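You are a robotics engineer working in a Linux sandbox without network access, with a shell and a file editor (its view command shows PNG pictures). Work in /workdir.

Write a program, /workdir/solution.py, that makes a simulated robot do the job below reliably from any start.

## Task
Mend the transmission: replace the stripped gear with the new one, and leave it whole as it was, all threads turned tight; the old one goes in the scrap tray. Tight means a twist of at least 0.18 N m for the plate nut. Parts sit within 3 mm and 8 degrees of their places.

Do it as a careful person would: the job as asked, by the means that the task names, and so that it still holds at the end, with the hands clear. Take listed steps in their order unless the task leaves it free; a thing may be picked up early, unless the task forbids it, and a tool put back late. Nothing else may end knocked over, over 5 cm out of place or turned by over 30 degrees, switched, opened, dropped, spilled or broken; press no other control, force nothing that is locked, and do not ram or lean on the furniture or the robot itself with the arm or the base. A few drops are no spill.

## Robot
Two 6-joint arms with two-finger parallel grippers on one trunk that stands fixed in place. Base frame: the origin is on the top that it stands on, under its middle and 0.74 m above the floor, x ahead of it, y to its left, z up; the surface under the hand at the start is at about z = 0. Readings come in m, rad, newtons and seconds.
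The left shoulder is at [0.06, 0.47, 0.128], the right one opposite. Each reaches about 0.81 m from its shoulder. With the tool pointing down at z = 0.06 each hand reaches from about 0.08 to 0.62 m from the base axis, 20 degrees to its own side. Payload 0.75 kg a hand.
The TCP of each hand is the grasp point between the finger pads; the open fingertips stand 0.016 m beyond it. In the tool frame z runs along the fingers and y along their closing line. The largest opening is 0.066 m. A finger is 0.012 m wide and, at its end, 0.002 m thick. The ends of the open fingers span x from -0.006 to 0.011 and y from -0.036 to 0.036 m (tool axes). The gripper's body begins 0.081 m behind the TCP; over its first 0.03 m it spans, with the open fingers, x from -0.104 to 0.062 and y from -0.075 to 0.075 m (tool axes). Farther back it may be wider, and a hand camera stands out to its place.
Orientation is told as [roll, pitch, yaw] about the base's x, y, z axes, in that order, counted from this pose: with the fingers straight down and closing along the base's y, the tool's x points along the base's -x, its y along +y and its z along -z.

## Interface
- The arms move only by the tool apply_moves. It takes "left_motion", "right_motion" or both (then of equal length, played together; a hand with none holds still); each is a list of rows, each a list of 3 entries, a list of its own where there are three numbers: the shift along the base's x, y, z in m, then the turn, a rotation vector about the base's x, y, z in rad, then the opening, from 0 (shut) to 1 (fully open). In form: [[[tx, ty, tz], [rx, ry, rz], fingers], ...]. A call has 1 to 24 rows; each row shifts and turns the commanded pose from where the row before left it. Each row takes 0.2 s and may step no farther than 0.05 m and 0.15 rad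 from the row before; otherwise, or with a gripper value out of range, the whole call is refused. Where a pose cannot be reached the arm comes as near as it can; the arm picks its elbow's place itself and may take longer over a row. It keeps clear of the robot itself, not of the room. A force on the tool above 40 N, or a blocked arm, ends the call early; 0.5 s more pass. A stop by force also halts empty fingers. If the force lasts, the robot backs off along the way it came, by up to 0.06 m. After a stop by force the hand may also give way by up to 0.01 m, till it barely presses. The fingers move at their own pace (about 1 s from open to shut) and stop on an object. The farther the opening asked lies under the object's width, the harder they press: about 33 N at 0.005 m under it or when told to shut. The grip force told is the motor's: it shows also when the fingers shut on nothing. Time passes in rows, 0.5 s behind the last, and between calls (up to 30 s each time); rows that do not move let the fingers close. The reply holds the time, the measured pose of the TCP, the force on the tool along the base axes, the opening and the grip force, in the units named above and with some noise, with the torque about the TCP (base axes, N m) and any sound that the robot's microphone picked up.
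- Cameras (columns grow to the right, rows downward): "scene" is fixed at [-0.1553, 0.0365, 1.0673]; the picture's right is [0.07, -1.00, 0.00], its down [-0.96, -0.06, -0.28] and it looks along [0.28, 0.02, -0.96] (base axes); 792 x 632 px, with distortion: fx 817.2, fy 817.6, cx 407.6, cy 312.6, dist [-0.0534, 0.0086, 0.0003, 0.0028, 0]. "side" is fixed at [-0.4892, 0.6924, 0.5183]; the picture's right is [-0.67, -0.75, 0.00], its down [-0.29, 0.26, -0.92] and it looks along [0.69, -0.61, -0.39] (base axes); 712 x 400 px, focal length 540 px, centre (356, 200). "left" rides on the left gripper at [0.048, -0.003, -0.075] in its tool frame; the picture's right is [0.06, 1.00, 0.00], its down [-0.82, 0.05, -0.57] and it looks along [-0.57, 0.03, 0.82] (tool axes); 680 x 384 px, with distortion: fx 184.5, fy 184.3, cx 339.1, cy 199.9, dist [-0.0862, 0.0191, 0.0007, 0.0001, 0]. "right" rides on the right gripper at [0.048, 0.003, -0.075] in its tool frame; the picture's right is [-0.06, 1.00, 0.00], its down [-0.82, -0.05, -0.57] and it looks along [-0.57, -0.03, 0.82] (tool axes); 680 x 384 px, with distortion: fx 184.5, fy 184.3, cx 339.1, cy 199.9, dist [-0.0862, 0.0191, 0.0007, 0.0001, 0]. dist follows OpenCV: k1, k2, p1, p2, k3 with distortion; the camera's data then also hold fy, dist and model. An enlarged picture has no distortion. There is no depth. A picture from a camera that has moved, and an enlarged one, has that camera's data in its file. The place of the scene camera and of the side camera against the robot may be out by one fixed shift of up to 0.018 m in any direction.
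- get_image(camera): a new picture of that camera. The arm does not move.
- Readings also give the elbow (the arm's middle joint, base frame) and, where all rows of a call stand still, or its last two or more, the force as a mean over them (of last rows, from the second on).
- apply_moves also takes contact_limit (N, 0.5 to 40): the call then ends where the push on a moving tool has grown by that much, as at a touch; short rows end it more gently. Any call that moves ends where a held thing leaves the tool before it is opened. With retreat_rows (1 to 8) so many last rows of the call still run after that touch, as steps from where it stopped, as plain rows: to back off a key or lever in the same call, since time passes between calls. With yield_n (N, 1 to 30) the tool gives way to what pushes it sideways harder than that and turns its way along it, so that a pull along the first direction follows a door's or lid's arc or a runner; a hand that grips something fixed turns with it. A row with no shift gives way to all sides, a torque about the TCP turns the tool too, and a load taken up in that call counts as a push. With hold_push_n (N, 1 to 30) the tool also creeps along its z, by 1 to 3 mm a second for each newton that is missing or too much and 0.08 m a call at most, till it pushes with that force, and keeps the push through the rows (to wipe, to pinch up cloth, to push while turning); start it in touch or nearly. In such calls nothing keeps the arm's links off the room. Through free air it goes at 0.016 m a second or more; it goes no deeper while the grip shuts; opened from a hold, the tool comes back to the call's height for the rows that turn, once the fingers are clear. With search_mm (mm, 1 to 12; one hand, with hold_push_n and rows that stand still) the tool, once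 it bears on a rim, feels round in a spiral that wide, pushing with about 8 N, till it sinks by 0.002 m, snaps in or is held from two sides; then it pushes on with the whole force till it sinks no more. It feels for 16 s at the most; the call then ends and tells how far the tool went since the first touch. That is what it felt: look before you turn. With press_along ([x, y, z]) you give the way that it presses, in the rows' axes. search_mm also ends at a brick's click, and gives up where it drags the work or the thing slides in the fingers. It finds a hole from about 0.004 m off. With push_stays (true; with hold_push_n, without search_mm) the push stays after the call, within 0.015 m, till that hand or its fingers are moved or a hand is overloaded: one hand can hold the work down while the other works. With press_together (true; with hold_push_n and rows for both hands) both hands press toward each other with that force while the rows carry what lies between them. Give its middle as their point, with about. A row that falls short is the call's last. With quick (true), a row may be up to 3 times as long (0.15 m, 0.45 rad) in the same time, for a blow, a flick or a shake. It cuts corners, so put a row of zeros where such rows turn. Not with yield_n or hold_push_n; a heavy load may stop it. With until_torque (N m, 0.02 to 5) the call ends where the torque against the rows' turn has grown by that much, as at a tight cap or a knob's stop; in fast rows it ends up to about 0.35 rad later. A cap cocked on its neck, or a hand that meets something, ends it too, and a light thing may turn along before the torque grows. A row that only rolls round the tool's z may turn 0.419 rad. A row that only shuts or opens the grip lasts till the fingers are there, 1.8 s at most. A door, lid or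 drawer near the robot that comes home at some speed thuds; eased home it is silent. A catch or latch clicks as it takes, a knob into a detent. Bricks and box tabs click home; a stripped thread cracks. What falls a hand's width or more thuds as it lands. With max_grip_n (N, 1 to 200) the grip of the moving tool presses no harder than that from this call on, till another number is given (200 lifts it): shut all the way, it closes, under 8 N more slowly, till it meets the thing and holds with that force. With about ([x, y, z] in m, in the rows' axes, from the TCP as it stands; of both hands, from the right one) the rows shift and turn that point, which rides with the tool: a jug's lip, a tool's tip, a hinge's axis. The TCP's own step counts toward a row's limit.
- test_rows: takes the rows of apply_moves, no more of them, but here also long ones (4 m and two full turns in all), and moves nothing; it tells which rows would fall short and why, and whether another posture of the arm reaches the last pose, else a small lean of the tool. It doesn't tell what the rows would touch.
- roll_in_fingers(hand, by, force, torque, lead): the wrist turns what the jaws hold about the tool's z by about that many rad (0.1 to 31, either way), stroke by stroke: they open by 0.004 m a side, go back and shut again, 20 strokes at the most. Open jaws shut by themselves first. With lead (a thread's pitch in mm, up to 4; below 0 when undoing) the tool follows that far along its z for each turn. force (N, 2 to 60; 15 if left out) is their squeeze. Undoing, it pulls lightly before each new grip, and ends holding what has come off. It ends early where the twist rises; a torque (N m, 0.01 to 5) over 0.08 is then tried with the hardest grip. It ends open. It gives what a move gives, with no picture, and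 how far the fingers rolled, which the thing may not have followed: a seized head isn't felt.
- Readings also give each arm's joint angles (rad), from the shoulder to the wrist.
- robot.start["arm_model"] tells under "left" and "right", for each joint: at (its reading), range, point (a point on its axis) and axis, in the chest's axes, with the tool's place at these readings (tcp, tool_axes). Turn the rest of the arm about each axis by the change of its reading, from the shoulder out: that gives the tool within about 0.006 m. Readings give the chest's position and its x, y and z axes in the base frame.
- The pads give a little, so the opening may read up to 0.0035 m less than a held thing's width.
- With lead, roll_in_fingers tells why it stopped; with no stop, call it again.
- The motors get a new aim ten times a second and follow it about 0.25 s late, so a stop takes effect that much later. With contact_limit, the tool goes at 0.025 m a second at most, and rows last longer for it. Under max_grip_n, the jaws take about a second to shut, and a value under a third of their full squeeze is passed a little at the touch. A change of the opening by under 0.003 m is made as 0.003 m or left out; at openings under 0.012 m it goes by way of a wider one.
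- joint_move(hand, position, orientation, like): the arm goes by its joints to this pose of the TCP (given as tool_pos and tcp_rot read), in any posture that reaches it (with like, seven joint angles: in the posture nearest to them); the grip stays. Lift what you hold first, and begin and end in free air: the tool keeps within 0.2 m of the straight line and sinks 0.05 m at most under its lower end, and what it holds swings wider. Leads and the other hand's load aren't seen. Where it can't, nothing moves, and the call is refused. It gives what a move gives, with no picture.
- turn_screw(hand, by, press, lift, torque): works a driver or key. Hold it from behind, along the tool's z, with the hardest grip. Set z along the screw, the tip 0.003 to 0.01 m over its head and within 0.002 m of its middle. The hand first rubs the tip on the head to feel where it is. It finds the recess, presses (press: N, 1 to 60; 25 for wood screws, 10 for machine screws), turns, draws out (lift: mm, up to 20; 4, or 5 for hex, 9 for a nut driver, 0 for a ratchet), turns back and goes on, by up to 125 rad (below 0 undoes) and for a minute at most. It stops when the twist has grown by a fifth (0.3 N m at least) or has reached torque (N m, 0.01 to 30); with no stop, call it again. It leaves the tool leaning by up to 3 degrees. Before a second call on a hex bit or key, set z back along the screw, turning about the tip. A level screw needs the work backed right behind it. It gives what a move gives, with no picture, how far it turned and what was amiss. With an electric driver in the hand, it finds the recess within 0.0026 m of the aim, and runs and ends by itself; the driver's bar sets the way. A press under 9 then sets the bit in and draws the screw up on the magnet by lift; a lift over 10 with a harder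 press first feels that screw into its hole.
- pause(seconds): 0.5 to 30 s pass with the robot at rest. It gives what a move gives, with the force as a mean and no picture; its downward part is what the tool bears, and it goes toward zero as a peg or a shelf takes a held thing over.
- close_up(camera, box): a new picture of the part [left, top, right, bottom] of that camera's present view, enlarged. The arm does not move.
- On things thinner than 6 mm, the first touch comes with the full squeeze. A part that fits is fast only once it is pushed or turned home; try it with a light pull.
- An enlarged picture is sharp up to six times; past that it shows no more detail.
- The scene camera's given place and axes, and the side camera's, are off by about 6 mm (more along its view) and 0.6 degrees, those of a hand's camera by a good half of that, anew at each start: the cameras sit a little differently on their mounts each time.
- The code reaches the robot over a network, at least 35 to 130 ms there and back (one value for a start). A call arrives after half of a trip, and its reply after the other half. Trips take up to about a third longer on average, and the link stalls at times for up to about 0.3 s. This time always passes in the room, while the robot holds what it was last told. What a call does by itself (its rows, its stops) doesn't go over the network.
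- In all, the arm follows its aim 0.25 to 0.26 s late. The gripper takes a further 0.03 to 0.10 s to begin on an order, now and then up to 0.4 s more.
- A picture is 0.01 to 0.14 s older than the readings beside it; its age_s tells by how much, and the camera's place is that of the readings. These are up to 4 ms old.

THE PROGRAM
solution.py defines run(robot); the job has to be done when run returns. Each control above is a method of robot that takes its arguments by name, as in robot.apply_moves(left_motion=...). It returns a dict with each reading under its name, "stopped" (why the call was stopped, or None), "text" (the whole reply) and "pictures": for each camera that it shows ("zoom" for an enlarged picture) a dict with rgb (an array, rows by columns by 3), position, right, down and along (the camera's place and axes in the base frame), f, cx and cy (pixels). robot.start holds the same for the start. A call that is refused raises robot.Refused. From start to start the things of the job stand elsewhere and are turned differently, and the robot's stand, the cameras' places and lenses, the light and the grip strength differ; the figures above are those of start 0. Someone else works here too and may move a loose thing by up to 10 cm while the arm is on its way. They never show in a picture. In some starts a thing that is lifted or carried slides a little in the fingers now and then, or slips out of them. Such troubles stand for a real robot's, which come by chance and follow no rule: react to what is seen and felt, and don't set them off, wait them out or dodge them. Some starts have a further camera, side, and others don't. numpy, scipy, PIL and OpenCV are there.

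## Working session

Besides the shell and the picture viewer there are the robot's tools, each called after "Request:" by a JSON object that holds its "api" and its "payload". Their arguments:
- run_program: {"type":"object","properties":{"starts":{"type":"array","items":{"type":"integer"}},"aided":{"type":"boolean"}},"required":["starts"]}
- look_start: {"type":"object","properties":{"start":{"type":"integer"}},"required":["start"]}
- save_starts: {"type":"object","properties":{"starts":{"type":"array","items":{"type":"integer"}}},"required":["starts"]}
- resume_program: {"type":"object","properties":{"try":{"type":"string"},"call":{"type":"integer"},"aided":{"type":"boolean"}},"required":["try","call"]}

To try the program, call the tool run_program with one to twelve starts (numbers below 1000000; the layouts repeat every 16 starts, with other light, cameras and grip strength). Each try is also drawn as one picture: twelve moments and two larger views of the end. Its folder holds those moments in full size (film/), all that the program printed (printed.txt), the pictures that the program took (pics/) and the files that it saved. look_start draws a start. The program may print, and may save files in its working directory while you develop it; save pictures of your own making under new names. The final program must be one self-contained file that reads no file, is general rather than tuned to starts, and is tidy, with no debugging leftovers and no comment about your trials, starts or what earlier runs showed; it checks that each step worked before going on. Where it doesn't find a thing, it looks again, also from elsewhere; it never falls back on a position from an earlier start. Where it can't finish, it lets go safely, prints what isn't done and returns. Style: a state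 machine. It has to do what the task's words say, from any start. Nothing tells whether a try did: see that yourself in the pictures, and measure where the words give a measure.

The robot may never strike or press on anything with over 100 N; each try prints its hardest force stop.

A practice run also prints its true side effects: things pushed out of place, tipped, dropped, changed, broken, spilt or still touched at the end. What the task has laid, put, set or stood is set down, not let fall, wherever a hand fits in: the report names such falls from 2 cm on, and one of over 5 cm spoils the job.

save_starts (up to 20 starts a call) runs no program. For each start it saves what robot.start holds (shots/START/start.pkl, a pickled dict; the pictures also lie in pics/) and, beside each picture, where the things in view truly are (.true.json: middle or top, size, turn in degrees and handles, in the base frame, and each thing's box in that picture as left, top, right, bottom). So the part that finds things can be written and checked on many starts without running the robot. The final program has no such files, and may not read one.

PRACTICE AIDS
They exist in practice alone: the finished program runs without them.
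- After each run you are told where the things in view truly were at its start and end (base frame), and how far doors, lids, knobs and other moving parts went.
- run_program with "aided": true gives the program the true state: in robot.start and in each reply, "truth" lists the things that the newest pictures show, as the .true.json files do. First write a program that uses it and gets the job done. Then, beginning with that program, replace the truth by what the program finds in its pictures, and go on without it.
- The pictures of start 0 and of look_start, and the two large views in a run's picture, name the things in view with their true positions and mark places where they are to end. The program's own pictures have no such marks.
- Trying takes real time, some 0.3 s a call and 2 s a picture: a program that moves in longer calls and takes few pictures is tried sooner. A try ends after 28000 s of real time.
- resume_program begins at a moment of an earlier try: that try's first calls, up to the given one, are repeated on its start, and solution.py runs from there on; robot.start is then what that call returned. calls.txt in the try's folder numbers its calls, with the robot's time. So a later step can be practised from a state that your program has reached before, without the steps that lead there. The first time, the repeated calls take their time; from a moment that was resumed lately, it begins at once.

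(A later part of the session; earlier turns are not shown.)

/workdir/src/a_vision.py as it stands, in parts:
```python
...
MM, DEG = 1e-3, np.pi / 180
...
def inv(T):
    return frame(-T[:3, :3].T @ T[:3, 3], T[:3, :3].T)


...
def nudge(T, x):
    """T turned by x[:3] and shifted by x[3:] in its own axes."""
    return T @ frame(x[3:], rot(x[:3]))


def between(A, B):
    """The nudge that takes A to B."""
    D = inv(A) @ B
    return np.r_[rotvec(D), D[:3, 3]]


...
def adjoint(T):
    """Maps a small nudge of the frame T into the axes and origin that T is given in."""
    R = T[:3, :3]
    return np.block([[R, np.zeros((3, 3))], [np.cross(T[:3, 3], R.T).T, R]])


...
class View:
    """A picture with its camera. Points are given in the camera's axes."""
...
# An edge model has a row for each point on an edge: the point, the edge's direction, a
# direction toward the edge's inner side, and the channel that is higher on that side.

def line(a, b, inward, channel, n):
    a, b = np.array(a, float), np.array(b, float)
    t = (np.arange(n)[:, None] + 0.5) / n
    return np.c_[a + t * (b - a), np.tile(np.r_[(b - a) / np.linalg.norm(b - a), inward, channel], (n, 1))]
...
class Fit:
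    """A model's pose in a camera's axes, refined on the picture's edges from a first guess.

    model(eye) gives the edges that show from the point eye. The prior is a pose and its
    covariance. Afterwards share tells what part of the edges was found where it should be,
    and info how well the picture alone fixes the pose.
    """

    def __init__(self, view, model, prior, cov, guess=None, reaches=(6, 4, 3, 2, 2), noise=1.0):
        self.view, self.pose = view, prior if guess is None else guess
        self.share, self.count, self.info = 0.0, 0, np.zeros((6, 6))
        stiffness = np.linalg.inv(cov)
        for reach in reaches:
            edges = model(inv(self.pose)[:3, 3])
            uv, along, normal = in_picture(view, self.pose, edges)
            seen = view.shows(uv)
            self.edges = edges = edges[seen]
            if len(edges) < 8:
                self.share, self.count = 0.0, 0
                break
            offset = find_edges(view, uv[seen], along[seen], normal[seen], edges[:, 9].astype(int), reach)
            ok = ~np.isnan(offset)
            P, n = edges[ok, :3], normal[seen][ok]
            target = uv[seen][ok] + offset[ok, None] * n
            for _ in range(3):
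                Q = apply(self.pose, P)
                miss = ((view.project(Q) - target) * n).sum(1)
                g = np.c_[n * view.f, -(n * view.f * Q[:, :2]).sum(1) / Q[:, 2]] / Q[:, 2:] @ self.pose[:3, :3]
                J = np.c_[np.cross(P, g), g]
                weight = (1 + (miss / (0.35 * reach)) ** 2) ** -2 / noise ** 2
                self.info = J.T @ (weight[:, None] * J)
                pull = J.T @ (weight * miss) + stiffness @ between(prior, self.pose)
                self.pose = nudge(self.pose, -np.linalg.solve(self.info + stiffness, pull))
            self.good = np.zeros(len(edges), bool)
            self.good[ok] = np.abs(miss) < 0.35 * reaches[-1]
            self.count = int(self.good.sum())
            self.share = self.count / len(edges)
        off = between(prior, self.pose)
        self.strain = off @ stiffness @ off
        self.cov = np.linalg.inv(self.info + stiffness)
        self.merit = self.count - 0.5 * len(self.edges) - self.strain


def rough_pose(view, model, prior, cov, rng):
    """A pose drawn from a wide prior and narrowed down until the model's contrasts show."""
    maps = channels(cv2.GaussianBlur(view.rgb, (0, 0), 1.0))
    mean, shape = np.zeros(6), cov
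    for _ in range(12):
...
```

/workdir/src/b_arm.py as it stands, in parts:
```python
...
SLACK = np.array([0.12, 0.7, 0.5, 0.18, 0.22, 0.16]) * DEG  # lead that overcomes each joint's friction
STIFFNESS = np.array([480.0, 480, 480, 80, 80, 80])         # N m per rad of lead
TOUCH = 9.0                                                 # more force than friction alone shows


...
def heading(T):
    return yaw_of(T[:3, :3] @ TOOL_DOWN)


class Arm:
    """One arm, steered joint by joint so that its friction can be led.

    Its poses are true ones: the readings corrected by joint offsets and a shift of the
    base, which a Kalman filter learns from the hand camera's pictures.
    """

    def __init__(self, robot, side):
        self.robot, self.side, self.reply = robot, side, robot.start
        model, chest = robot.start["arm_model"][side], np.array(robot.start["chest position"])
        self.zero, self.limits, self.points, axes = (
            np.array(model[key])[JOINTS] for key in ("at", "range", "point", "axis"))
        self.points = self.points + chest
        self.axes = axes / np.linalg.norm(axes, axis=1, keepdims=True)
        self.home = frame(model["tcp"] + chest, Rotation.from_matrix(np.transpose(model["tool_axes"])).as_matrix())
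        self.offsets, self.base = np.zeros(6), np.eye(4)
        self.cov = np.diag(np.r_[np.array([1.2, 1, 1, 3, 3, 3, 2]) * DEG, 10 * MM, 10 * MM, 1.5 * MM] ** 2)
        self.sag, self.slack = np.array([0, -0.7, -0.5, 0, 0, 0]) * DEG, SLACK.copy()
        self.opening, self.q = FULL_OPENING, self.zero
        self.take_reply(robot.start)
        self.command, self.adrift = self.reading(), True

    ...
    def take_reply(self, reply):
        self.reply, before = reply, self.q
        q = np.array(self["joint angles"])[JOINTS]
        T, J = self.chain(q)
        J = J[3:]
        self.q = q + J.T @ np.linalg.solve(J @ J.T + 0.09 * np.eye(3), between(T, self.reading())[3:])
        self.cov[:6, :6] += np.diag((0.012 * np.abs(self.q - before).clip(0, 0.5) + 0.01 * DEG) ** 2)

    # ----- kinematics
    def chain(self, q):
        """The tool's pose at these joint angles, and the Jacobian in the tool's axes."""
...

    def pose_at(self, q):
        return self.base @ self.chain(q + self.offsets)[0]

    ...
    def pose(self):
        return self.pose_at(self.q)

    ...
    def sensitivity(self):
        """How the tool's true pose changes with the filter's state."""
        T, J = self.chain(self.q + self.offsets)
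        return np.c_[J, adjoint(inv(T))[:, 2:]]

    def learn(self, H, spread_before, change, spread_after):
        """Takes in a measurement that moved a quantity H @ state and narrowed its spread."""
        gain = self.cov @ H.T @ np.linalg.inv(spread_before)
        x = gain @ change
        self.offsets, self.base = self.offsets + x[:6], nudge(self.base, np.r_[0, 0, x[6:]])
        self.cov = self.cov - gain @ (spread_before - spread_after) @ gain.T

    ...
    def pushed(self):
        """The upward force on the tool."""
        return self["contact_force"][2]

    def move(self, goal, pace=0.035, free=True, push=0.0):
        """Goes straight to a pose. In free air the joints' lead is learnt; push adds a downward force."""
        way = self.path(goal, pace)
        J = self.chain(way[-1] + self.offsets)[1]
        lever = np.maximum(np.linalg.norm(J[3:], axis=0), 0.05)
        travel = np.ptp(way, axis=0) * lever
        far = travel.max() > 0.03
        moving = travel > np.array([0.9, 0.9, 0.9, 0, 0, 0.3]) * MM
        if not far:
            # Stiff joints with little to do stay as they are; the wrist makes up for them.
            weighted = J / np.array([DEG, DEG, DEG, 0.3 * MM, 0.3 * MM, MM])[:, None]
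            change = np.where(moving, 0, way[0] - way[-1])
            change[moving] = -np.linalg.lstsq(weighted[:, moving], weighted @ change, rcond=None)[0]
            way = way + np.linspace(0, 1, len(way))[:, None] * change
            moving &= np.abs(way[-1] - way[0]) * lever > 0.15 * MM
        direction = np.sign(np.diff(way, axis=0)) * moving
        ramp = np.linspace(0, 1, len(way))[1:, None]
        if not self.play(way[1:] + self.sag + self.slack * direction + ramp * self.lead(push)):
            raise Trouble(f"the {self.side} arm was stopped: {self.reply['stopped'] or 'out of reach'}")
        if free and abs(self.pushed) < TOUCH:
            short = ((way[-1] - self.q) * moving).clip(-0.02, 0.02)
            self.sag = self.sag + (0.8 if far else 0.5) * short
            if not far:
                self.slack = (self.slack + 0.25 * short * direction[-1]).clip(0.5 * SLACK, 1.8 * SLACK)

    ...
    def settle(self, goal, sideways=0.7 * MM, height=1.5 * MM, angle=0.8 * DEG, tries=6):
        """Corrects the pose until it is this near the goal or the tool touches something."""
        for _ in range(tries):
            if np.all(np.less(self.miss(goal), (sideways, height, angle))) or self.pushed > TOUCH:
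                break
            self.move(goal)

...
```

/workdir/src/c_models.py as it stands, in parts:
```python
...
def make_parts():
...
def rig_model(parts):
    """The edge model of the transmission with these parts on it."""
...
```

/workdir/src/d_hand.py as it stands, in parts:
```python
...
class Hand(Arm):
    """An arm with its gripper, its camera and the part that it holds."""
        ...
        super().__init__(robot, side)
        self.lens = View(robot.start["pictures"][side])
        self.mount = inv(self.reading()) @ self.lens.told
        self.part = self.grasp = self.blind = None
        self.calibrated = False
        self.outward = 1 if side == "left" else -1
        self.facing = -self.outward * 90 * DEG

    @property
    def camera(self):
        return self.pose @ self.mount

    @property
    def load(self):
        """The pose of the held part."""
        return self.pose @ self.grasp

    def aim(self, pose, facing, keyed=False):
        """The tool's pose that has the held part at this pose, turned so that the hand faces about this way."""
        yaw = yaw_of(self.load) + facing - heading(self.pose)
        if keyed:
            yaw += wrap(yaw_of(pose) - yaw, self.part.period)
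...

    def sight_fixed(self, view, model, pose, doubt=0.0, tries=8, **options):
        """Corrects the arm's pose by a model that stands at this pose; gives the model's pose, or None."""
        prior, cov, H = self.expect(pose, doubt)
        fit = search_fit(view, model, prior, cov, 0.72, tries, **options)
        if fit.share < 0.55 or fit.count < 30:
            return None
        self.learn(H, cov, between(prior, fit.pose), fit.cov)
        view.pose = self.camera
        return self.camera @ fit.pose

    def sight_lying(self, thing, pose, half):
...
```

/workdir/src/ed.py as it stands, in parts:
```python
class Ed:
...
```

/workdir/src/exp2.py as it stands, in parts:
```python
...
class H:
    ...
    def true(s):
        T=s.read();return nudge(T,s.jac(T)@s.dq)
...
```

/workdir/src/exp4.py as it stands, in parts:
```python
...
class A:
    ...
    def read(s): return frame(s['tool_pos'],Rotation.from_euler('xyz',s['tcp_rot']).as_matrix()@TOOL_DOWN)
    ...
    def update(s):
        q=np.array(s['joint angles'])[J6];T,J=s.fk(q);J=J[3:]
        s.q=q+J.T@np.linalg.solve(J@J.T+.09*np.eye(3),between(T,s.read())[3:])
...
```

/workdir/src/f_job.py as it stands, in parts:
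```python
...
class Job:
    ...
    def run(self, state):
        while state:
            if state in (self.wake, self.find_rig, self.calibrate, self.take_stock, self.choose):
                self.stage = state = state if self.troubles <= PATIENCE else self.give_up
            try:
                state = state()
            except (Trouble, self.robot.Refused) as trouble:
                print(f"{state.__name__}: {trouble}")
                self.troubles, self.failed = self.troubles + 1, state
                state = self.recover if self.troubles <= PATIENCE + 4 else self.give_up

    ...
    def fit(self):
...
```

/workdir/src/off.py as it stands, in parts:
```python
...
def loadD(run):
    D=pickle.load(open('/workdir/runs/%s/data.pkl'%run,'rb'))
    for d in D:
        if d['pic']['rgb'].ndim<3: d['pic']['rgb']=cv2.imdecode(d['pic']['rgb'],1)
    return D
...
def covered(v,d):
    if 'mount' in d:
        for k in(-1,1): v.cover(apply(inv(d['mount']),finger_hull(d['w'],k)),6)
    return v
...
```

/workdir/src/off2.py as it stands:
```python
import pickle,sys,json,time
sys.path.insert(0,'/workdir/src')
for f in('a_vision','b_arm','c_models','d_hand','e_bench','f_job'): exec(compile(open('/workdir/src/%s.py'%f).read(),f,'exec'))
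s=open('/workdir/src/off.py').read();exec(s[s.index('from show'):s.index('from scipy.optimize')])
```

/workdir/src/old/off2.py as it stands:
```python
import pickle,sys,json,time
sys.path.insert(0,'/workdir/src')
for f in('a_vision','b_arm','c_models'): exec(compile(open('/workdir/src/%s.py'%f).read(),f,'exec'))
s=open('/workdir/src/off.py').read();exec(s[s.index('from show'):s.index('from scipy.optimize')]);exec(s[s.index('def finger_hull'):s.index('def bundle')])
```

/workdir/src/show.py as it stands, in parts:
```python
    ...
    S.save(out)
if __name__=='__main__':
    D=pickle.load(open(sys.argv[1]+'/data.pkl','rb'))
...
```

```bash
cd /workdir && cat > /tmp/sag.py <<'E'
import pickle,numpy as np
np.set_printoptions(suppress=True,linewidth=200,precision=2)
D=np.pi/180
for r in ['018_start0','018_start6','018_start12','018_start3']:
    M=pickle.load(open('runs/%s/moves.pkl'%r,'rb'))
    for side in ('left','right'):
        m=[x for x in M if x['side']==side]
        s=np.array([x['sag'] for x in m])/D; k=np.array([x['slack'] for x in m])/D
        print(r,side,len(m),'sag',np.percentile(s,1,axis=0),np.percentile(s,50,axis=0),np.percentile(s,99,axis=0),'slack',k[-1])
        F=np.array([x['F'] for x in m if x['where'].startswith(('settle','travel','rise'))])
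        print('     Fxy pct',np.percentile(np.hypot(F[:,0],F[:,1]),[50,90,99,100]),'Fz',np.percentile(F[:,2],[0,1,50,99,100]))
E
python3 /tmp/sag.py; python3 - <<'E'
import json,glob
for s in range(16):
    for f in glob.glob('/workdir/shots/%d/pics/*scene*.true.json'%s):
        j=json.load(open(f))
        L=j if isinstance(j,list) else j.get('things',j)
        print(s,[ (t.get('name'),t.get('size')) for t in L if 'tray' in t.get('name','')])
E
```

```text
018_start0 left 228 sag [-0.41 -0.78 -0.88 -0.25 -0.88 -0.84] [ 0.03 -0.39 -0.45  0.06 -0.37 -0.27] [ 0.44  0.36 -0.09  0.25  0.1   0.41] slack [0.22 0.39 0.49 0.2  0.28 0.28]
     Fxy pct [2.52 5.23 5.94 6.32] Fz [-4.6  -4.3  -0.5   2.88  3.1 ]
018_start0 right 473 sag [-0.26 -1.66 -1.38 -0.22 -0.87 -0.53] [ 0.05 -0.96 -0.59  0.12  0.01 -0.01] [0.6  0.22 0.9  0.36 0.66 1.16] slack [0.21 0.87 0.3  0.09 0.22 0.29]
     Fxy pct [ 4.21 11.28 15.52 16.45] Fz [-5.8  -5.41 -0.3   3.2   3.7 ]
018_start6 left 222 sag [-0.36 -0.97 -0.91 -0.15 -0.66 -0.55] [ 0.   -0.64 -0.53  0.08 -0.08 -0.17] [ 0.3   0.28 -0.19  0.39  0.3   0.54] slack [0.22 0.35 0.46 0.22 0.27 0.08]
     Fxy pct [2.82 5.18 6.01 6.13] Fz [-5.3 -4.9 -0.9  2.8  3. ]
018_start6 right 465 sag [-0.31 -2.25 -1.24 -0.31 -2.1  -0.42] [ 0.33 -1.01 -0.15 -0.05 -0.53  0.09] [1.3  0.57 1.66 0.33 0.63 0.9 ] slack [0.18 0.93 0.31 0.11 0.11 0.29]
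     Fxy pct [ 4.14 11.   15.23 16.1 ] Fz [-6.6  -5.37 -0.85  3.24  3.8 ]
018_start12 left 96 sag [-0.3  -1.31 -0.67 -0.2  -0.25 -0.5 ] [-0.06 -1.   -0.31 -0.03  0.06 -0.1 ] [ 0.09 -0.01  0.02  0.15  0.48  0.15] slack [0.15 0.43 0.61 0.13 0.32 0.16]
     Fxy pct [3.37 4.56 5.59 5.77] Fz [-5.2  -4.9  -0.45  3.16  3.4 ]
018_start12 right 261 sag [-0.18 -2.2  -0.74 -0.25 -0.67 -0.46] [ 0.07 -1.17 -0.06 -0.03 -0.18  0.  ] [ 0.7  -0.16  0.68  0.21  0.37  0.39] slack [0.12 1.08 0.55 0.09 0.14 0.08]
     Fxy pct [ 4.79 11.51 14.45 15.36] Fz [-6.9  -5.58 -1.4   3.32  3.7 ]
018_start3 left 226 sag [-0.76 -1.49 -0.87 -0.23 -0.83 -0.6 ] [-0.18 -0.74 -0.1  -0.03 -0.34 -0.03] [0.3  0.08 0.38 0.32 0.14 0.38] slack [0.16 0.62 0.34 0.16 0.21 0.23]
     Fxy pct [2.52 5.18 6.42 6.48] Fz [-4.6  -4.53 -1.35  3.38  3.6 ]
018_start3 right 576 sag [-0.95 -2.03 -2.54 -0.65 -2.39 -1.09] [ 0.01 -1.04 -0.33  0.02 -0.12  0.05] [1.05 0.22 0.64 0.86 2.15 6.68] slack [0.22 0.77 0.82 0.12 0.27 0.29]
     Fxy pct [ 3.59 11.56 27.8  34.5 ] Fz [-12.5   -9.58  -0.4   11.84  13.2 ]
0 [('scrap tray', [0.118, 0.098]), ('scrap tray', [0.13, 0.11, 0.025])]
1 [('scrap tray', [0.118, 0.098]), ('scrap tray', [0.13, 0.11, 0.025])]
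2 [('scrap tray', [0.118, 0.098]), ('scrap tray', [0.13, 0.11, 0.025])]
3 [('scrap tray', [0.118, 0.098])]
4 [('scrap tray', [0.118, 0.098]), ('scrap tray', [0.13, 0.11, 0.025])]
5 [('scrap tray', [0.118, 0.098]), ('scrap tray', [0.13, 0.11, 0.025])]
6 [('scrap tray', [0.118, 0.098]), ('scrap tray', [0.13, 0.11, 0.025])]
7 [('scrap tray', [0.118, 0.098]), ('scrap tray', [0.13, 0.11, 0.025])]
8 [('scrap tray', [0.118, 0.098]), ('scrap tray', [0.13, 0.11, 0.025])]
9 [('scrap tray', [0.118, 0.098]), ('scrap tray', [0.13, 0.11, 0.025])]
10 [('scrap tray', [0.118, 0.098])]
11 [('scrap tray', [0.118, 0.098]), ('scrap tray', [0.13, 0.11, 0.025])]
12 [('scrap tray', [0.118, 0.098])]
13 [('scrap tray', [0.118, 0.098])]
14 [('scrap tray', [0.118, 0.098]), ('scrap tray', [0.13, 0.11, 0.025])]
15 [('scrap tray', [0.118, 0.098]), ('scrap tray', [0.13, 0.11, 0.025])]
```

```bash
cd /workdir && cat src/plot.py | head -30; cat > /tmp/lead.py <<'E'
exec(open('/workdir/src/off2.py').read())
from plot import *
np.set_printoptions(suppress=True,linewidth=200,precision=2)
for r in ['018_start0','018_start6','018_start12']:
    M=pickle.load(open('runs/%s/moves.pkl'%r,'rb'))
    pics,states=pickle.load(open('runs/%s/states.pkl'%r,'rb'))
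    S=pickle.loads(states[3])
    for side in ('left','right'):
        h=Hand.__new__(Hand);h.__dict__.update(S['hands'][side])
        m=[x for x in M if x['side']==side and x['ok'] and x['where'].startswith(('settle','travel','rise','pick_up','grip_on','next_stroke','calibrate','scrap','fit')) and abs(x['F'][2])<7]
        q=np.array([x['q'] for x in m]);b=np.array([x['before'] for x in m]);c=np.array([x['rows'][-1] for x in m])
        prev=np.array([x['rows'][-2] if len(x['rows'])>1 else x['before'] for x in m])
        # lever arms
        X=[]
        for qq in q:
            T,J=h.chain(qq); Jw=T[:3,:3]@J[3:]; X.append(Jw[2])
        X=np.array(X)
        lead=(c-q)/DEG; mv=(q-b)/DEG
        for j in range(6):
            s=np.sign(mv[:,j]); k=(np.abs(mv[:,j])>0.1)
            A=np.c_[np.ones(len(s)),X[:,j],s,s*np.abs(X[:,j])][k] if j in(1,2) else np.c_[np.ones(len(s)),s][k]
            y=lead[k,j]; w=np.ones(len(y))
            for _ in range(8):
                p=np.linalg.lstsq(A*w[:,None],y*w,rcond=None)[0]; e=y-A@p; w=1/np.sqrt(1+(e/0.15)**2)
            small=np.abs(mv[k,j])<1
            print(r,side,j,k.sum(),'p',p,'res mad small %.2f big %.2f'%(np.median(abs(e[small])),np.median(abs(e[~small]))),'p90 %.2f'%np.percentile(abs(e),90), 'X',X[:,j].min().round(2),X[:,j].max().round(2))
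E
python3 /tmp/lead.py
```

```text
import numpy as np,cv2
COL=[(200,0,0),(0,140,0),(0,0,220),(180,120,0),(150,0,150),(0,150,150),(90,90,90)]
def panel(series,title='',size=(450,300),lim=None,dots=True):
    im=np.full((size[1],size[0],3),255,np.uint8)
    X=np.concatenate([np.asarray(s[0],float) for s in series]);Y=np.concatenate([np.asarray(s[1],float) for s in series])
    x0,x1,y0,y1=lim or (np.nanmin(X),np.nanmax(X),np.nanmin(Y),np.nanmax(Y))
    x1+=1e-9;y1+=1e-9
    f=lambda x,y:(int(45+(x-x0)/(x1-x0)*(size[0]-55)),int(size[1]-22-(y-y0)/(y1-y0)*(size[1]-42)))
    for a,b,ax in((x0,x1,0),(y0,y1,1)):
        st=10**np.floor(np.log10((b-a)/2));st*=1 if (b-a)/st<10 else 2
        for t in np.arange(np.ceil(a/st)*st,b,st):
            p,q=(f(t,y0),f(t,y1)) if ax==0 else (f(x0,t),f(x1,t));cv2.line(im,p,q,(150,150,150) if abs(t)<1e-9 else (225,225,225))
            cv2.putText(im,'%g'%round(t,6),(p[0]-10,p[1]+15) if ax==0 else (2,p[1]+4),0,.35,(0,0,0))
    for k,s in enumerate(series):
        P=[f(x,y) for x,y in zip(*s[:2]) if np.isfinite(y)]
        if len(s)<3:
            for p,q in zip(P,P[1:]): cv2.line(im,p,q,COL[k%7],1,cv2.LINE_AA)
        if dots:
            for p in P: cv2.circle(im,p,2,COL[k%7],-1)
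    cv2.putText(im,title,(50,13),0,.45,(0,0,0));return im
def grid(ims,cols,out):
    ims=ims+[np.full_like(ims[0],255)]*(-len(ims)%cols)
    cv2.imwrite(out,np.vstack([np.hstack(ims[i:i+cols]) for i in range(0,len(ims),cols)])[...,::-1])
018_start0 left 0 66 p [-0.04  0.18] res mad small 0.24 big 0.18 p90 0.50 X -0.0 0.0
018_start0 left 1 80 p [0.88 4.03 0.56 0.03] res mad small 0.23 big 0.20 p90 0.42 X -0.4 -0.17
018_start0 left 2 86 p [-0.12  1.29  0.3   0.35] res mad small 0.14 big 0.17 p90 0.44 X -0.3 -0.2
018_start0 left 3 80 p [0.03 0.07] res mad small 0.07 big nan p90 0.24 X -0.0 0.0
018_start0 left 4 101 p [-0.39  0.17] res mad small 0.21 big 0.27 p90 0.52 X 0.0 0.01
018_start0 left 5 91 p [-0.29  0.23] res mad small 0.28 big 0.43 p90 0.66 X -0.0 0.0
018_start0 right 0 155 p [0.06 0.1 ] res mad small 0.12 big 0.16 p90 0.38 X -0.0 0.0
018_start0 right 1 204 p [ 0.29  2.7  -0.15  2.14] res mad small 0.26 big 0.17 p90 0.57 X -0.56 -0.17
018_start0 right 2 248 p [0.18 2.5  0.35 0.15] res mad small 0.32 big 0.28 p90 0.98 X -0.33 -0.21
018_start0 right 3 207 p [0.09 0.07] res mad small 0.09 big 0.23 p90 0.24 X -0.01 -0.0
018_start0 right 4 260 p [0.01 0.2 ] res mad small 0.26 big 0.29 p90 0.69 X -0.03 0.01
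018_start0 right 5 198 p [-0.    0.11] res mad small 0.23 big 0.18 p90 0.50 X -0.0 0.0
018_start6 left 0 73 p [-0.02  0.14] res mad small 0.12 big 0.15 p90 0.47 X -0.0 0.0
018_start6 left 1 81 p [0.35 2.65 0.22 0.81] res mad small 0.09 big 0.15 p90 0.43 X -0.41 -0.18
018_start6 left 2 90 p [-0.02  1.86  0.38  0.2 ] res mad small 0.16 big 0.14 p90 0.40 X -0.31 -0.21
018_start6 left 3 88 p [0.08 0.06] res mad small 0.07 big 0.26 p90 0.22 X -0.01 -0.01
018_start6 left 4 104 p [-0.07  0.24] res mad small 0.20 big 0.17 p90 0.43 X -0.01 -0.0
018_start6 left 5 90 p [-0.06  0.16] res mad small 0.19 big 0.22 p90 0.45 X -0.0 0.0
018_start6 right 0 138 p [0.31 0.09] res mad small 0.20 big 0.40 p90 0.75 X -0.0 0.0
018_start6 right 1 205 p [0.73 4.01 0.37 0.81] res mad small 0.31 big 0.31 p90 0.72 X -0.55 -0.16
018_start6 right 2 233 p [ 0.13  0.8  -0.2   1.81] res mad small 0.34 big 0.54 p90 1.43 X -0.32 -0.21
018_start6 right 3 186 p [-0.03  0.06] res mad small 0.11 big 0.25 p90 0.30 X 0.0 0.01
018_start6 right 4 239 p [-0.45 -0.02] res mad small 0.42 big 0.52 p90 1.23 X -0.03 0.01
018_start6 right 5 181 p [0.06 0.11] res mad small 0.18 big 0.27 p90 0.65 X -0.0 0.0
018_start12 left 0 32 p [-0.1   0.15] res mad small 0.08 big 0.09 p90 0.20 X -0.0 0.0
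018_start12 left 1 33 p [-0.14  2.37 -0.48  3.25] res mad small 0.11 big 0.10 p90 0.34 X -0.41 -0.18
018_start12 left 2 42 p [ 4.86 17.77 -2.95 11.19] res mad small 0.05 big 0.15 p90 0.40 X -0.31 -0.23
018_start12 left 3 32 p [-0.04  0.07] res mad small 0.07 big nan p90 0.18 X -0.0 -0.0
018_start12 left 4 40 p [0.03 0.15] res mad small 0.12 big 0.21 p90 0.47 X -0.01 0.0
018_start12 left 5 34 p [-0.1   0.21] res mad small 0.30 big 0.13 p90 0.30 X -0.0 0.0
018_start12 right 0 80 p [0.07 0.13] res mad small 0.07 big 0.14 p90 0.26 X -0.0 0.0
018_start12 right 1 114 p [0.05 3.24 0.12 1.27] res mad small 0.18 big 0.25 p90 0.89 X -0.55 -0.18
018_start12 right 2 121 p [ 1.8   6.46 -1.97  8.6 ] res mad small 0.31 big 0.30 p90 0.74 X -0.33 -0.22
018_start12 right 3 101 p [-0.02  0.1 ] res mad small 0.09 big 0.14 p90 0.22 X -0.0 0.01
018_start12 right 4 126 p [-0.13  0.25] res mad small 0.21 big 0.23 p90 0.56 X -0.03 0.01
018_start12 right 5 110 p [-0.03  0.08] res mad small 0.18 big 0.20 p90 0.38 X -0.0 0.0
numpy/_core/fromnumeric.py:3860: RuntimeWarning: Mean of empty slice.
  return _methods._mean(a, axis=axis, dtype=dtype,
numpy/_core/_methods.py:144: RuntimeWarning: invalid value encountered in scalar divide
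  ret = ret.dtype.type(ret / rcount)
```

```bash
cd /workdir && cat src/ed.py && cp -r src /tmp/src_018 && cat > /tmp/e1.py <<'E'
exec(open('/workdir/src/ed.py').read())
rep=Ed('a_vision')
rep('''    covariance. Afterwards share tells what part of the edges was found where it should be,
    and info how well the picture alone fixes the pose.
    """

    def __init__(self, view, model, prior, cov, guess=None, reaches=(6, 4, 3, 2, 2), noise=1.0):
        self.view, self.pose = view, prior if guess is None else guess
        self.share, self.count, self.info = 0.0, 0, np.zeros((6, 6))
''','''    covariance. Afterwards share tells what part of the edges was found where it should be.
    """

    def __init__(self, view, model, prior, cov, guess=None, reaches=(6, 4, 3, 2, 2)):
        self.view, self.prior, self.pose = view, prior, prior if guess is None else guess
        self.share, self.count, self.info = 0.0, 0, np.zeros((6, 6))
''')
rep("stiffness = np.linalg.inv(cov)\n        for reach","self.stiffness = stiffness = np.linalg.inv(cov)\n        for reach")
rep(" ** -2 / noise ** 2"," ** -2")
rep('''        self.cov = np.linalg.inv(self.info + stiffness)
        self.merit = self.count - 0.5 * len(self.edges) - self.strain
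''','''        self.merit = self.count - 0.5 * len(self.edges) - self.strain

    def cautious(self):
        """The step from the prior and its covariance, given that the points on one edge err together."""
        cov = np.linalg.inv(self.info / ALIKE + self.stiffness)
        return cov @ (self.info + self.stiffness) @ between(self.prior, self.pose) / ALIKE, cov
''')
rep('''# direction toward the edge's inner side, and the channel that is higher on that side.
''','''# direction toward the edge's inner side, and the channel that is higher on that side.

ALIKE = 25  # so many points on the edges tell as much as one independent pixel

''')
rep=Ed('b_arm')
rep('''TOUCH = 9.0                                                 # more force than friction alone shows
''','''SAG = np.array([0, -0.7, -0.5, 0, 0, 0]) * DEG              # lead that bears the arm's weight
PASSING = np.array([0.1, 0.15, 0.15, 0.3, 0.3, 0.3]) * DEG  # joint errors that change with posture and load
TOUCH, SIDE_TOUCH = 9.0, 19.0                               # more force than friction alone shows
''')
rep('''    Its poses are true ones: the readings corrected by joint offsets and a shift of the
    base, which a Kalman filter learns from the hand camera's pictures.
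''','''    Its poses are true ones: the readings corrected by steady and by passing joint offsets and
    by a shift of the base, which a Kalman filter learns from the hand camera's pictures.
''')
rep('''        self.offsets, self.base = np.zeros(6), np.eye(4)
        self.cov = np.diag(np.r_[np.array([1.2, 1, 1, 3, 3, 3, 2]) * DEG, 10 * MM, 10 * MM, 1.5 * MM] ** 2)
        self.sag, self.slack = np.array([0, -0.7, -0.5, 0, 0, 0]) * DEG, SLACK.copy()
''','''        self.passing, self.steady, self.base = np.zeros(6), np.zeros(6), np.eye(4)
        self.cov = np.diag(np.r_[PASSING, np.radians([1.2, 1, 1, 3, 3, 3, 2]), 10 * MM, 10 * MM, 1.5 * MM] ** 2)
        self.sag, self.slack = SAG, SLACK
''')
rep('''        self.cov[:6, :6] += np.diag((0.012 * np.abs(self.q - before).clip(0, 0.5) + 0.01 * DEG) ** 2)
''','''        kept = np.exp(-np.linalg.norm(self.q - before) / 0.8 - 0.02)
        self.passing = kept * self.passing
        self.cov[:6] *= kept
        self.cov[:, :6] *= kept
        self.cov[:6, :6] += np.diag((1 - kept ** 2) * PASSING ** 2)
''')
rep('''    def pose_at(self, q):
''','''    @property
    def offsets(self):
        return self.steady + self.passing

    def pose_at(self, q):
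''')
rep("return np.c_[J, adjoint(inv(T))[:, 2:]]","return np.c_[J, J, adjoint(inv(T))[:, 2:]]")
rep('''        self.offsets, self.base = self.offsets + x[:6], nudge(self.base, np.r_[0, 0, x[6:]])
''','''        self.passing, self.steady = self.passing + x[:6], self.steady + x[6:12]
        self.base = nudge(self.base, np.r_[0, 0, x[12:]])
''')
rep('''        return self["contact_force"][2]
''','''        return self["contact_force"][2]

    @property
    def touches(self):
        return abs(self.pushed) > TOUCH or np.hypot(*self["contact_force"][:2]) > SIDE_TOUCH
''')
rep("if free and abs(self.pushed) < TOUCH:","if free and not self.touches:")
rep("self.sag = self.sag + (0.8 if far else 0.5) * short","self.sag = (self.sag + (0.8 if far else 0.5) * short).clip(SAG - 1.5 * DEG, SAG + 1.5 * DEG)")
rep("(sideways, height, angle))) or self.pushed > TOUCH:","(sideways, height, angle))) or self.touches:")
rep=Ed('d_hand')
rep('''        self.learn(H, cov, between(prior, fit.pose), fit.cov)
        view.pose = self.camera
        return self.camera @ fit.pose
''','''        step, narrowed = fit.cautious()
        self.learn(H, cov, step, narrowed)
        view.pose = self.camera
        return self.camera @ nudge(prior, step)
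''')
E
python3 /tmp/e1.py && grep -n "noise\|\.cov\b" src/[a-f]_*.py
cat > src/replay.py <<'E'
# offline replay of the arm's filter over a run's pictures
exec(open('/workdir/src/off2.py').read())
np.set_printoptions(suppress=True,linewidth=200,precision=1)
UNIT = np.r_[[DEG] * 3, [MM] * 3]
def replay(r,verbose=False):
    D=loadD(r); M=pickle.load(open('runs/%s/moves.pkl'%r,'rb'))
    pics,states=pickle.load(open('runs/%s/states.pkl'%r,'rb')); states=[pickle.loads(s) for s in states]
    parts=make_parts(); out=[]
    rig=[s for s in states if s['state']=='take_stock'][0]['rig']['pose']
    for side in('left','right'):
        h=Hand.__new__(Hand); d=dict(states[0]['hands'][side]); d.pop('offsets',None); h.__dict__.update(d); h.part=None
        h.passing,h.steady,h.base=np.zeros(6),np.zeros(6),np.eye(4)
        h.cov=np.diag(np.r_[PASSING, np.radians([1.2, 1, 1, 3, 3, 3, 2]), 10 * MM, 10 * MM, 1.5 * MM] ** 2)
        ev=sorted([(m['n'],0,m) for m in M if m['side']==side]+[(d['n'],1,d) for d in D if d['side']==side and d['tag'].startswith('sight_fixed') and d.get('rig') is not None],key=lambda e:e[:2])
        first=True
        for n,k,e in ev:
            if k==0:
                kept=np.exp(-np.linalg.norm(e['q']-h.q)/L-0.02); h.q=e['q']
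                h.passing=kept*h.passing; h.cov[:6]*=kept; h.cov[:,:6]*=kept; h.cov[:6,:6]+=np.diag((1-kept**2)*PASSING**2)
                continue
            v=View(e['pic']); v.covered=np.unpackbits(e['covered'])[:v.covered.size].reshape(v.covered.shape); h.mount=e['mount']; h.q=e['q']
            model=rig_model([parts[p] for p in e['fitted']]); T=h.pose
            ok=h.sight_fixed(v,model,rig,tries=0 if not first else 8,**({'guess':e['pose']} if first else {})) is not None
            first=first and not ok
            ch=np.r_[between(T,h.pose)[:3]/DEG,(h.pose-T)[:3,3]/MM]; df=(h.pose-e['after'])[:3,3]/MM
            out.append((side,n,ok,e['ok'],ch,df))
            if verbose: print(side[0],n,e['tag'][12:],ok,e['ok'],'hd %.0f z %.0f'%(heading(T)/DEG,T[2,3]/MM),'moved',ch,'vs old',df,'passing',(h.passing/DEG).round(2))
    return out
L=0.8
if __name__=='__main__': replay(sys.argv[1],True)
E
python3 src/replay.py 018_start3 | cut -c1-200
```

```text
class Ed:
    def __init__(s, p): s.p='/workdir/src/'+p+'.py'; s.s=open(s.p).read()
    def __call__(s, a, b):
        assert s.s.count(a)==1, (s.s.count(a), a)
        s.s=s.s.replace(a,b); open(s.p,'w').write(s.s)
src/a_vision.py:301:        mean, shape = best.mean(0), 0.75 * np.cov(best.T) + 0.25 * shape
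src/b_arm.py:43:        self.cov = np.diag(np.r_[PASSING, np.radians([1.2, 1, 1, 3, 3, 3, 2]), 10 * MM, 10 * MM, 1.5 * MM] ** 2)
src/b_arm.py:63:        self.cov[:6] *= kept
src/b_arm.py:64:        self.cov[:, :6] *= kept
src/b_arm.py:65:        self.cov[:6, :6] += np.diag((1 - kept ** 2) * PASSING ** 2)
src/b_arm.py:124:        gain = self.cov @ H.T @ np.linalg.inv(spread_before)
src/b_arm.py:128:        self.cov = self.cov - gain @ (spread_before - spread_after) @ gain.T
src/d_hand.py:113:        return inv(self.camera) @ pose, H @ self.cov @ H.T + lever @ spread(0.08, 0.15) @ lever.T + doubt, H
l 11  True True hd -91 z 235 moved [-2.1  2.7 -0.3  9.1 10.1 -4.9] vs old [ 3.4 -1.2 -1.1] passing [-0.  0.  0. -0.  0.  0.]
l 13  True True hd -31 z 205 moved [ 0.2 -0.3  0.1  0.9 -0.6  1.4] vs old [ 3.3 -1.8 -0.3] passing [-0.  -0.  -0.1 -0.1 -0.1 -0. ]
l 15  True True hd -116 z 200 moved [0.  0.1 0.1 0.  0.4 0.2] vs old [ 3.1 -1.  -0.2] passing [ 0.  -0.  -0.  -0.   0.1 -0.1]
l 17  True True hd -91 z 187 moved [-0.1 -0.  -0.1  0.4 -0.6  0.3] vs old [ 2.6 -1.2 -0.1] passing [-0.  -0.  -0.  -0.1 -0.1  0. ]
l 40  True True hd 161 z 186 moved [ 0.2  0.1  0.1  0.3 -0.1  0.3] vs old [-0.   0.2 -0.3] passing [ 0.  -0.  -0.  -0.1  0.  -0. ]
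l 42  True True hd 161 z 155 moved [ 0.2 -0.  -0.   0.  -0.  -0.1] vs old [ 0.   0.1 -0.2] passing [ 0.   0.  -0.  -0.1  0.1  0. ]
l 331  True True hd -89 z 184 moved [-0.  -0.1  0.   0.2 -0.3  0.3] vs old [-0.  -0.  -0.1] passing [-0. -0. -0. -0. -0. -0.]
l 333  True True hd -89 z 123 moved [-0.   0.1  0.1  0.2  0.6  0.1] vs old [ 0.1 -0.  -0.1] passing [-0.  -0.   0.  -0.1  0.1 -0.1]
l 404 new gear True True hd -94 z 187 moved [-0.  -0.1 -0.   0.  -0.2  0.3] vs old [ 0.2 -0.1 -0.2] passing [ 0. -0. -0. -0. -0.  0.]
l 406 new gear True True hd -94 z 152 moved [-0.   0.1  0.   0.1  0.3 -0.1] vs old [ 0.2 -0.  -0. ] passing [ 0.  -0.   0.  -0.1  0.  -0. ]
l 410 new gear True True hd -94 z 145 moved [ 0.  -0.   0.  -0.2  0.1  0. ] vs old [ 0.1 -0.1 -0.1] passing [ 0. -0.  0. -0.  0. -0.]
l 425  True True hd -94 z 117 moved [-0.   0.1  0.1  0.2  0.2 -0.1] vs old [ 0.1  0.  -0.1] passing [ 0.  -0.   0.  -0.1  0.  -0.1]
l 443 pinion True True hd -88 z 190 moved [-0.  -0.1 -0.   0.1 -0.2  0.3] vs old [ 0.1 -0.1 -0.2] passing [-0. -0. -0. -0. -0.  0.]
l 445 pinion True True hd -88 z 160 moved [-0.   0.   0.   0.1  0.2 -0. ] vs old [ 0.1 -0.1 -0. ] passing [-0. -0. -0. -0.  0. -0.]
l 448 pinion True True hd -88 z 150 moved [ 0.  -0.   0.  -0.1  0.1  0. ] vs old [ 0.  -0.1 -0. ] passing [-0. -0.  0. -0.  0. -0.]
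l 461  True True hd -88 z 146 moved [-0.   0.   0.  -0.   0.2  0. ] vs old [ 0.  -0.1 -0. ] passing [-0. -0.  0. -0.  0. -0.]
l 593 left nut True True hd 62 z 190 moved [ 0.3  0.   0.2  0.6 -0.6  0.4] vs old [-0.   0.1 -0.2] passing [ 0.  -0.  -0.1 -0.1 -0.1 -0.1]
l 595 left nut True True hd 61 z 164 moved [ 0.  -0.   0.1  0.  -0.1  0.1] vs old [-0.   0.1 -0.2] passing [ 0.  -0.  -0.1 -0.1 -0.1 -0.1]
l 652  True True hd 41 z 171 moved [ 0.2  0.   0.3  0.1 -0.6  0.4] vs old [ 0.  -0.1 -0.2] passing [ 0.  -0.  -0.  -0.1 -0.1 -0.2]
r 21  True True hd 90 z 225 moved [ 3.8 -0.  -0.1  1.8 14.8 -4.5] vs old [ 0.7 -1.1  0.3] passing [ 0.  0.  0. -0. -0.  0.]
r 23  True True hd 30 z 211 moved [ 0.1 -0.1  0.1  0.1  0.4 -0.3] vs old [ 0.2 -0.2  0. ] passing [ 0.  0.  0. -0. -0.  0.]
r 25  True True hd 115 z 197 moved [-0.   0.3  0.1  0.2  0.1 -1.4] vs old [-0.1  0.8 -1.2] passing [ 0.   0.1  0.  -0.1 -0.   0.1]
r 27  True True hd 90 z 192 moved [-0.   0.2 -0.  -0.2 -0.6  0.4] vs old [-0.   0.  -0.2] passing [ 0.   0.   0.  -0.   0.1  0. ]
r 107  True True hd -74 z 186 moved [-0.4 -0.1  0.   0.9 -0.4  0. ] vs old [ 0.1  0.1 -0.1] passing [ 0.  -0.   0.  -0.2 -0.   0. ]
r 109  True True hd -74 z 153 moved [-0.1 -0.   0.   0.3 -0.1 -0.2] vs old [ 0.1  0.1 -0.1] passing [-0.   0.   0.  -0.2 -0.   0. ]
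r 188  True True hd 91 z 182 moved [-0.1  0.1 -0.1 -0.5 -0.5  0.5] vs old [-0.  -0.1 -0.1] passing [ 0.  -0.  -0.   0.1  0.1 -0.1]
r 190  True True hd 91 z 166 moved [-0.   0.1  0.   0.2 -0.2 -0.3] vs old [ 0.1 -0.1  0. ] passing [-0.  -0.   0.   0.1  0.1 -0.1]
r 213  True True hd 91 z 176 moved [-0.1  0.2 -0.1 -0.2 -0.6  0.2] vs old [-0.2 -0.2 -0. ] passing [-0.  -0.   0.   0.   0.1 -0. ]
r 215  True True hd 91 z 147 moved [-0.1  0.   0.   0.  -0.1 -0.1] vs old [-0.1 -0.1 -0. ] passing [-0.  -0.   0.   0.1  0.1 -0. ]
r 242  True True hd 91 z 188 moved [-0.2  0.1 -0.1 -0.9 -0.3 -0.4] vs old [-0.1 -0.1 -0.1] passing [ 0.   0.   0.   0.1  0.1 -0.1]
r 244  True True hd 91 z 139 moved [ 0.   0.1  0.1  0.4 -0.3 -0.1] vs old [ 0.1 -0.1  0. ] passing [-0.   0.   0.   0.1  0.1 -0. ]
r 269  True True hd 91 z 187 moved [-0.1  0.  -0.1 -0.2 -0.1  0.1] vs old [-0.2 -0.2 -0.1] passing [ 0. -0. -0.  0.  0. -0.]
r 271  True True hd 91 z 127 moved [-0.   0.1  0.   0.5 -0.4  0.1] vs old [ 0.  -0.  -0.1] passing [-0.  -0.   0.   0.   0.1 -0. ]
r 299  True True hd 91 z 185 moved [-0.1  0.1 -0.  -0.4 -0.3 -0.3] vs old [-0.2 -0.1  0. ] passing [ 0.   0.   0.   0.1  0.1 -0. ]
r 301  True True hd 91 z 115 moved [ 0.1 -0.   0.1  0.9  0.   0.5] vs old [ 0.1 -0.1  0. ] passing [-0.1 -0.  -0.  -0.   0.1  0. ]
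r 360  True True hd -58 z 183 moved [-0.   0.1 -0.  -0.5  0.3 -0. ] vs old [0.1 0.2 0. ] passing [ 0.   0.  -0.   0.  -0.1  0. ]
r 362  True True hd -59 z 101 moved [ 0.  -0.1  0.   0.2 -0.6  0.1] vs old [0.1 0.1 0.1] passing [ 0.  -0.   0.  -0.   0.1 -0. ]
r 480 output gear True True hd 91 z 182 moved [-0.1  0.1 -0.  -0.3 -0.4 -0.1] vs old [ 0.   0.1 -0.1] passing [ 0.   0.   0.   0.1  0.1 -0. ]
r 482 output gear True True hd 91 z 177 moved [-0.  -0.  -0.  -0.1 -0.   0.1] vs old [-0.   0.1 -0.1] passing [ 0.  -0.   0.   0.1  0.1 -0. ]
r 486 output gear True True hd 91 z 162 moved [ 0.   0.   0.   0.2 -0.1  0.1] vs old [ 0.   0.  -0.1] passing [-0.  -0.   0.   0.   0.1 -0. ]
r 496  True True hd 91 z 132 moved [-0.   0.  -0.   0.1 -0.1 -0. ] vs old [-0.1 -0.  -0. ] passing [-0.  -0.  -0.   0.   0.1 -0.1]
r 514 spacer True True hd 91 z 192 moved [-0.   0.  -0.  -0.2  0.1 -0.2] vs old [-0.1 -0.   0.1] passing [ 0.  0.  0.  0. -0. -0.]
r 516 spacer True True hd 91 z 177 moved [-0.   0.1  0.  -0.1 -0.5 -0.2] vs old [-0.1  0.   0.1] passing [0.  0.  0.  0.  0.1 0. ]
r 521 spacer True True hd 91 z 157 moved [ 0.   0.   0.   0.2  0.  -0.1] vs old [-0.   0.1  0.1] passing [-0.   0.   0.  -0.   0.1 -0. ]
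r 535  True True hd 91 z 137 moved [-0.   0.  -0.   0.1 -0.1  0.3] vs old [-0.1 -0.  -0. ] passing [-0.  -0.  -0.  -0.   0.1 -0. ]
r 552 plate False False hd 91 z 185 moved [0. 0. 0. 0. 0. 0.] vs old [-0.3  0.2  0.2] passing [-0. -0. -0. -0.  0. -0.]
r 554 plate True True hd 92 z 193 moved [-0.1  0.3  0.  -0.4 -0.9 -0.5] vs old [-0.5 -0.   1.2] passing [0.  0.  0.1 0.1 0.2 0.1]
r 557 plate False False hd 92 z 172 moved [0. 0. 0. 0. 0. 0.] vs old [-0.4  0.3  1.3] passing [0.  0.  0.  0.1 0.1 0. ]
r 561 plate False False hd 92 z 156 moved [0. 0. 0. 0. 0. 0.] vs old [-0.4  0.4  1.4] passing [0.  0.  0.  0.1 0.1 0. ]
r 574  True True hd 92 z 150 moved [ 0.   0.1  0.1 -0.  -0.7  0.7] vs old [ 0.1  0.1 -0.2] passing [ 0.  -0.1  0.  -0.   0.2  0.1]
r 671 right nut True True hd 137 z 185 moved [ 0.1  0.1  0.   0.7 -0.1  0.1] vs old [ 0.3  2.4 -8.9] passing [-0.  -0.  -0.  -0.1 -0.   0. ]
r 673 right nut True True hd 137 z 153 moved [-0.   0.1  0.   0.2 -0.4  0.1] vs old [ 0.3  1.1 -8.3] passing [-0.  -0.   0.  -0.1  0.1  0. ]
r 683 right nut True True hd 136 z 153 moved [0.1 0.  0.  0.4 0.  0.3] vs old [ 0.3  1.7 -7.9] passing [-0.  -0.  -0.  -0.2  0.   0. ]
r 688 right nut True True hd 136 z 159 moved [ 0.   0.  -0.   0.1 -0.1  0.2] vs old [ 0.3  1.9 -7.8] passing [-0.  -0.1 -0.  -0.2  0.   0. ]
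r 691 right nut True True hd 136 z 152 moved [ 0.   0.  -0.   0.1 -0.1  0.1] vs old [ 0.3  1.8 -7.7] passing [-0.  -0.1 -0.  -0.2  0.   0. ]
r 696 right nut True True hd 136 z 159 moved [ 0.   0.1  0.   0.3 -0.1  0.1] vs old [ 0.4  2.  -7.7] passing [-0.  -0.1 -0.  -0.2  0.   0. ]
r 700 right nut True True hd 136 z 152 moved [ 0.  -0.   0.  -0.   0.   0.1] vs old [ 0.3  1.9 -7.5] passing [-0.  -0.1 -0.  -0.2  0.   0. ]
r 705 right nut True True hd 136 z 160 moved [ 0.   0.   0.   0.1 -0.1  0.1] vs old [ 0.3  2.  -7.5] passing [-0.  -0.1 -0.  -0.2  0.   0. ]
r 708 right nut True True hd 136 z 152 moved [ 0.   0.   0.   0.1 -0.1  0.1] vs old [ 0.3  1.9 -7.4] passing [-0.  -0.1  0.  -0.2  0.1  0. ]
r 716 right nut True True hd 137 z 146 moved [0.1 0.  0.  0.3 0.1 0.3] vs old [ 0.4  2.  -7.3] passing [-0.  -0.1 -0.  -0.2  0.   0. ]
r 726 right nut True True hd 136 z 146 moved [ 0.   0.1 -0.   0.3 -0.2  0.1] vs old [ 0.4  1.9 -7.3] passing [-0.  -0.1 -0.  -0.2  0.   0. ]
r 736 right nut True True hd 136 z 145 moved [ 0.   0.   0.   0.2 -0.1  0.3] vs old [ 0.3  1.9 -7.3] passing [-0.  -0.1 -0.  -0.2  0.   0. ]
r 747  True False hd 92 z 183 moved [-0.  -0.1  0.  -0.4  0.1  0.2] vs old [-0.7  2.8 -7.8] passing [ 0.  -0.  -0.  -0.  -0.   0.1]
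r 750  True True hd 136 z 183 moved [ 0.1  0.1  0.   0.6 -0.4  0.4] vs old [ 0.2  2.2 -7.4] passing [-0.  -0.1 -0.  -0.1  0.1  0. ]
r 753  True True hd 136 z 147 moved [ 0.1  0.  -0.   0.3  0.1  0.2] vs old [ 0.3  1.8 -7. ] passing [-0.  -0.1 -0.  -0.2  0.   0. ]
r 925  True True hd 90 z 164 moved [ 0.  -0.1  0.1  0.1  0.1  0.5] vs old [0.2 0.6 0.1] passing [-0.  -0.1 -0.  -0.  -0.   0.1]
r 930  True True hd 131 z 195 moved [-0.   0.2  0.   0.6 -0.3 -0.8] vs old [ 0.5  0.7 -0.5] passing [-0.   0.1  0.  -0.1  0.   0. ]
r 933  True True hd 131 z 161 moved [ 0.1 -0.  -0.   0.1 -0.1  0.5] vs old [ 0.3  0.6 -0.3] passing [-0.  -0.   0.  -0.1  0.  -0. ]
```

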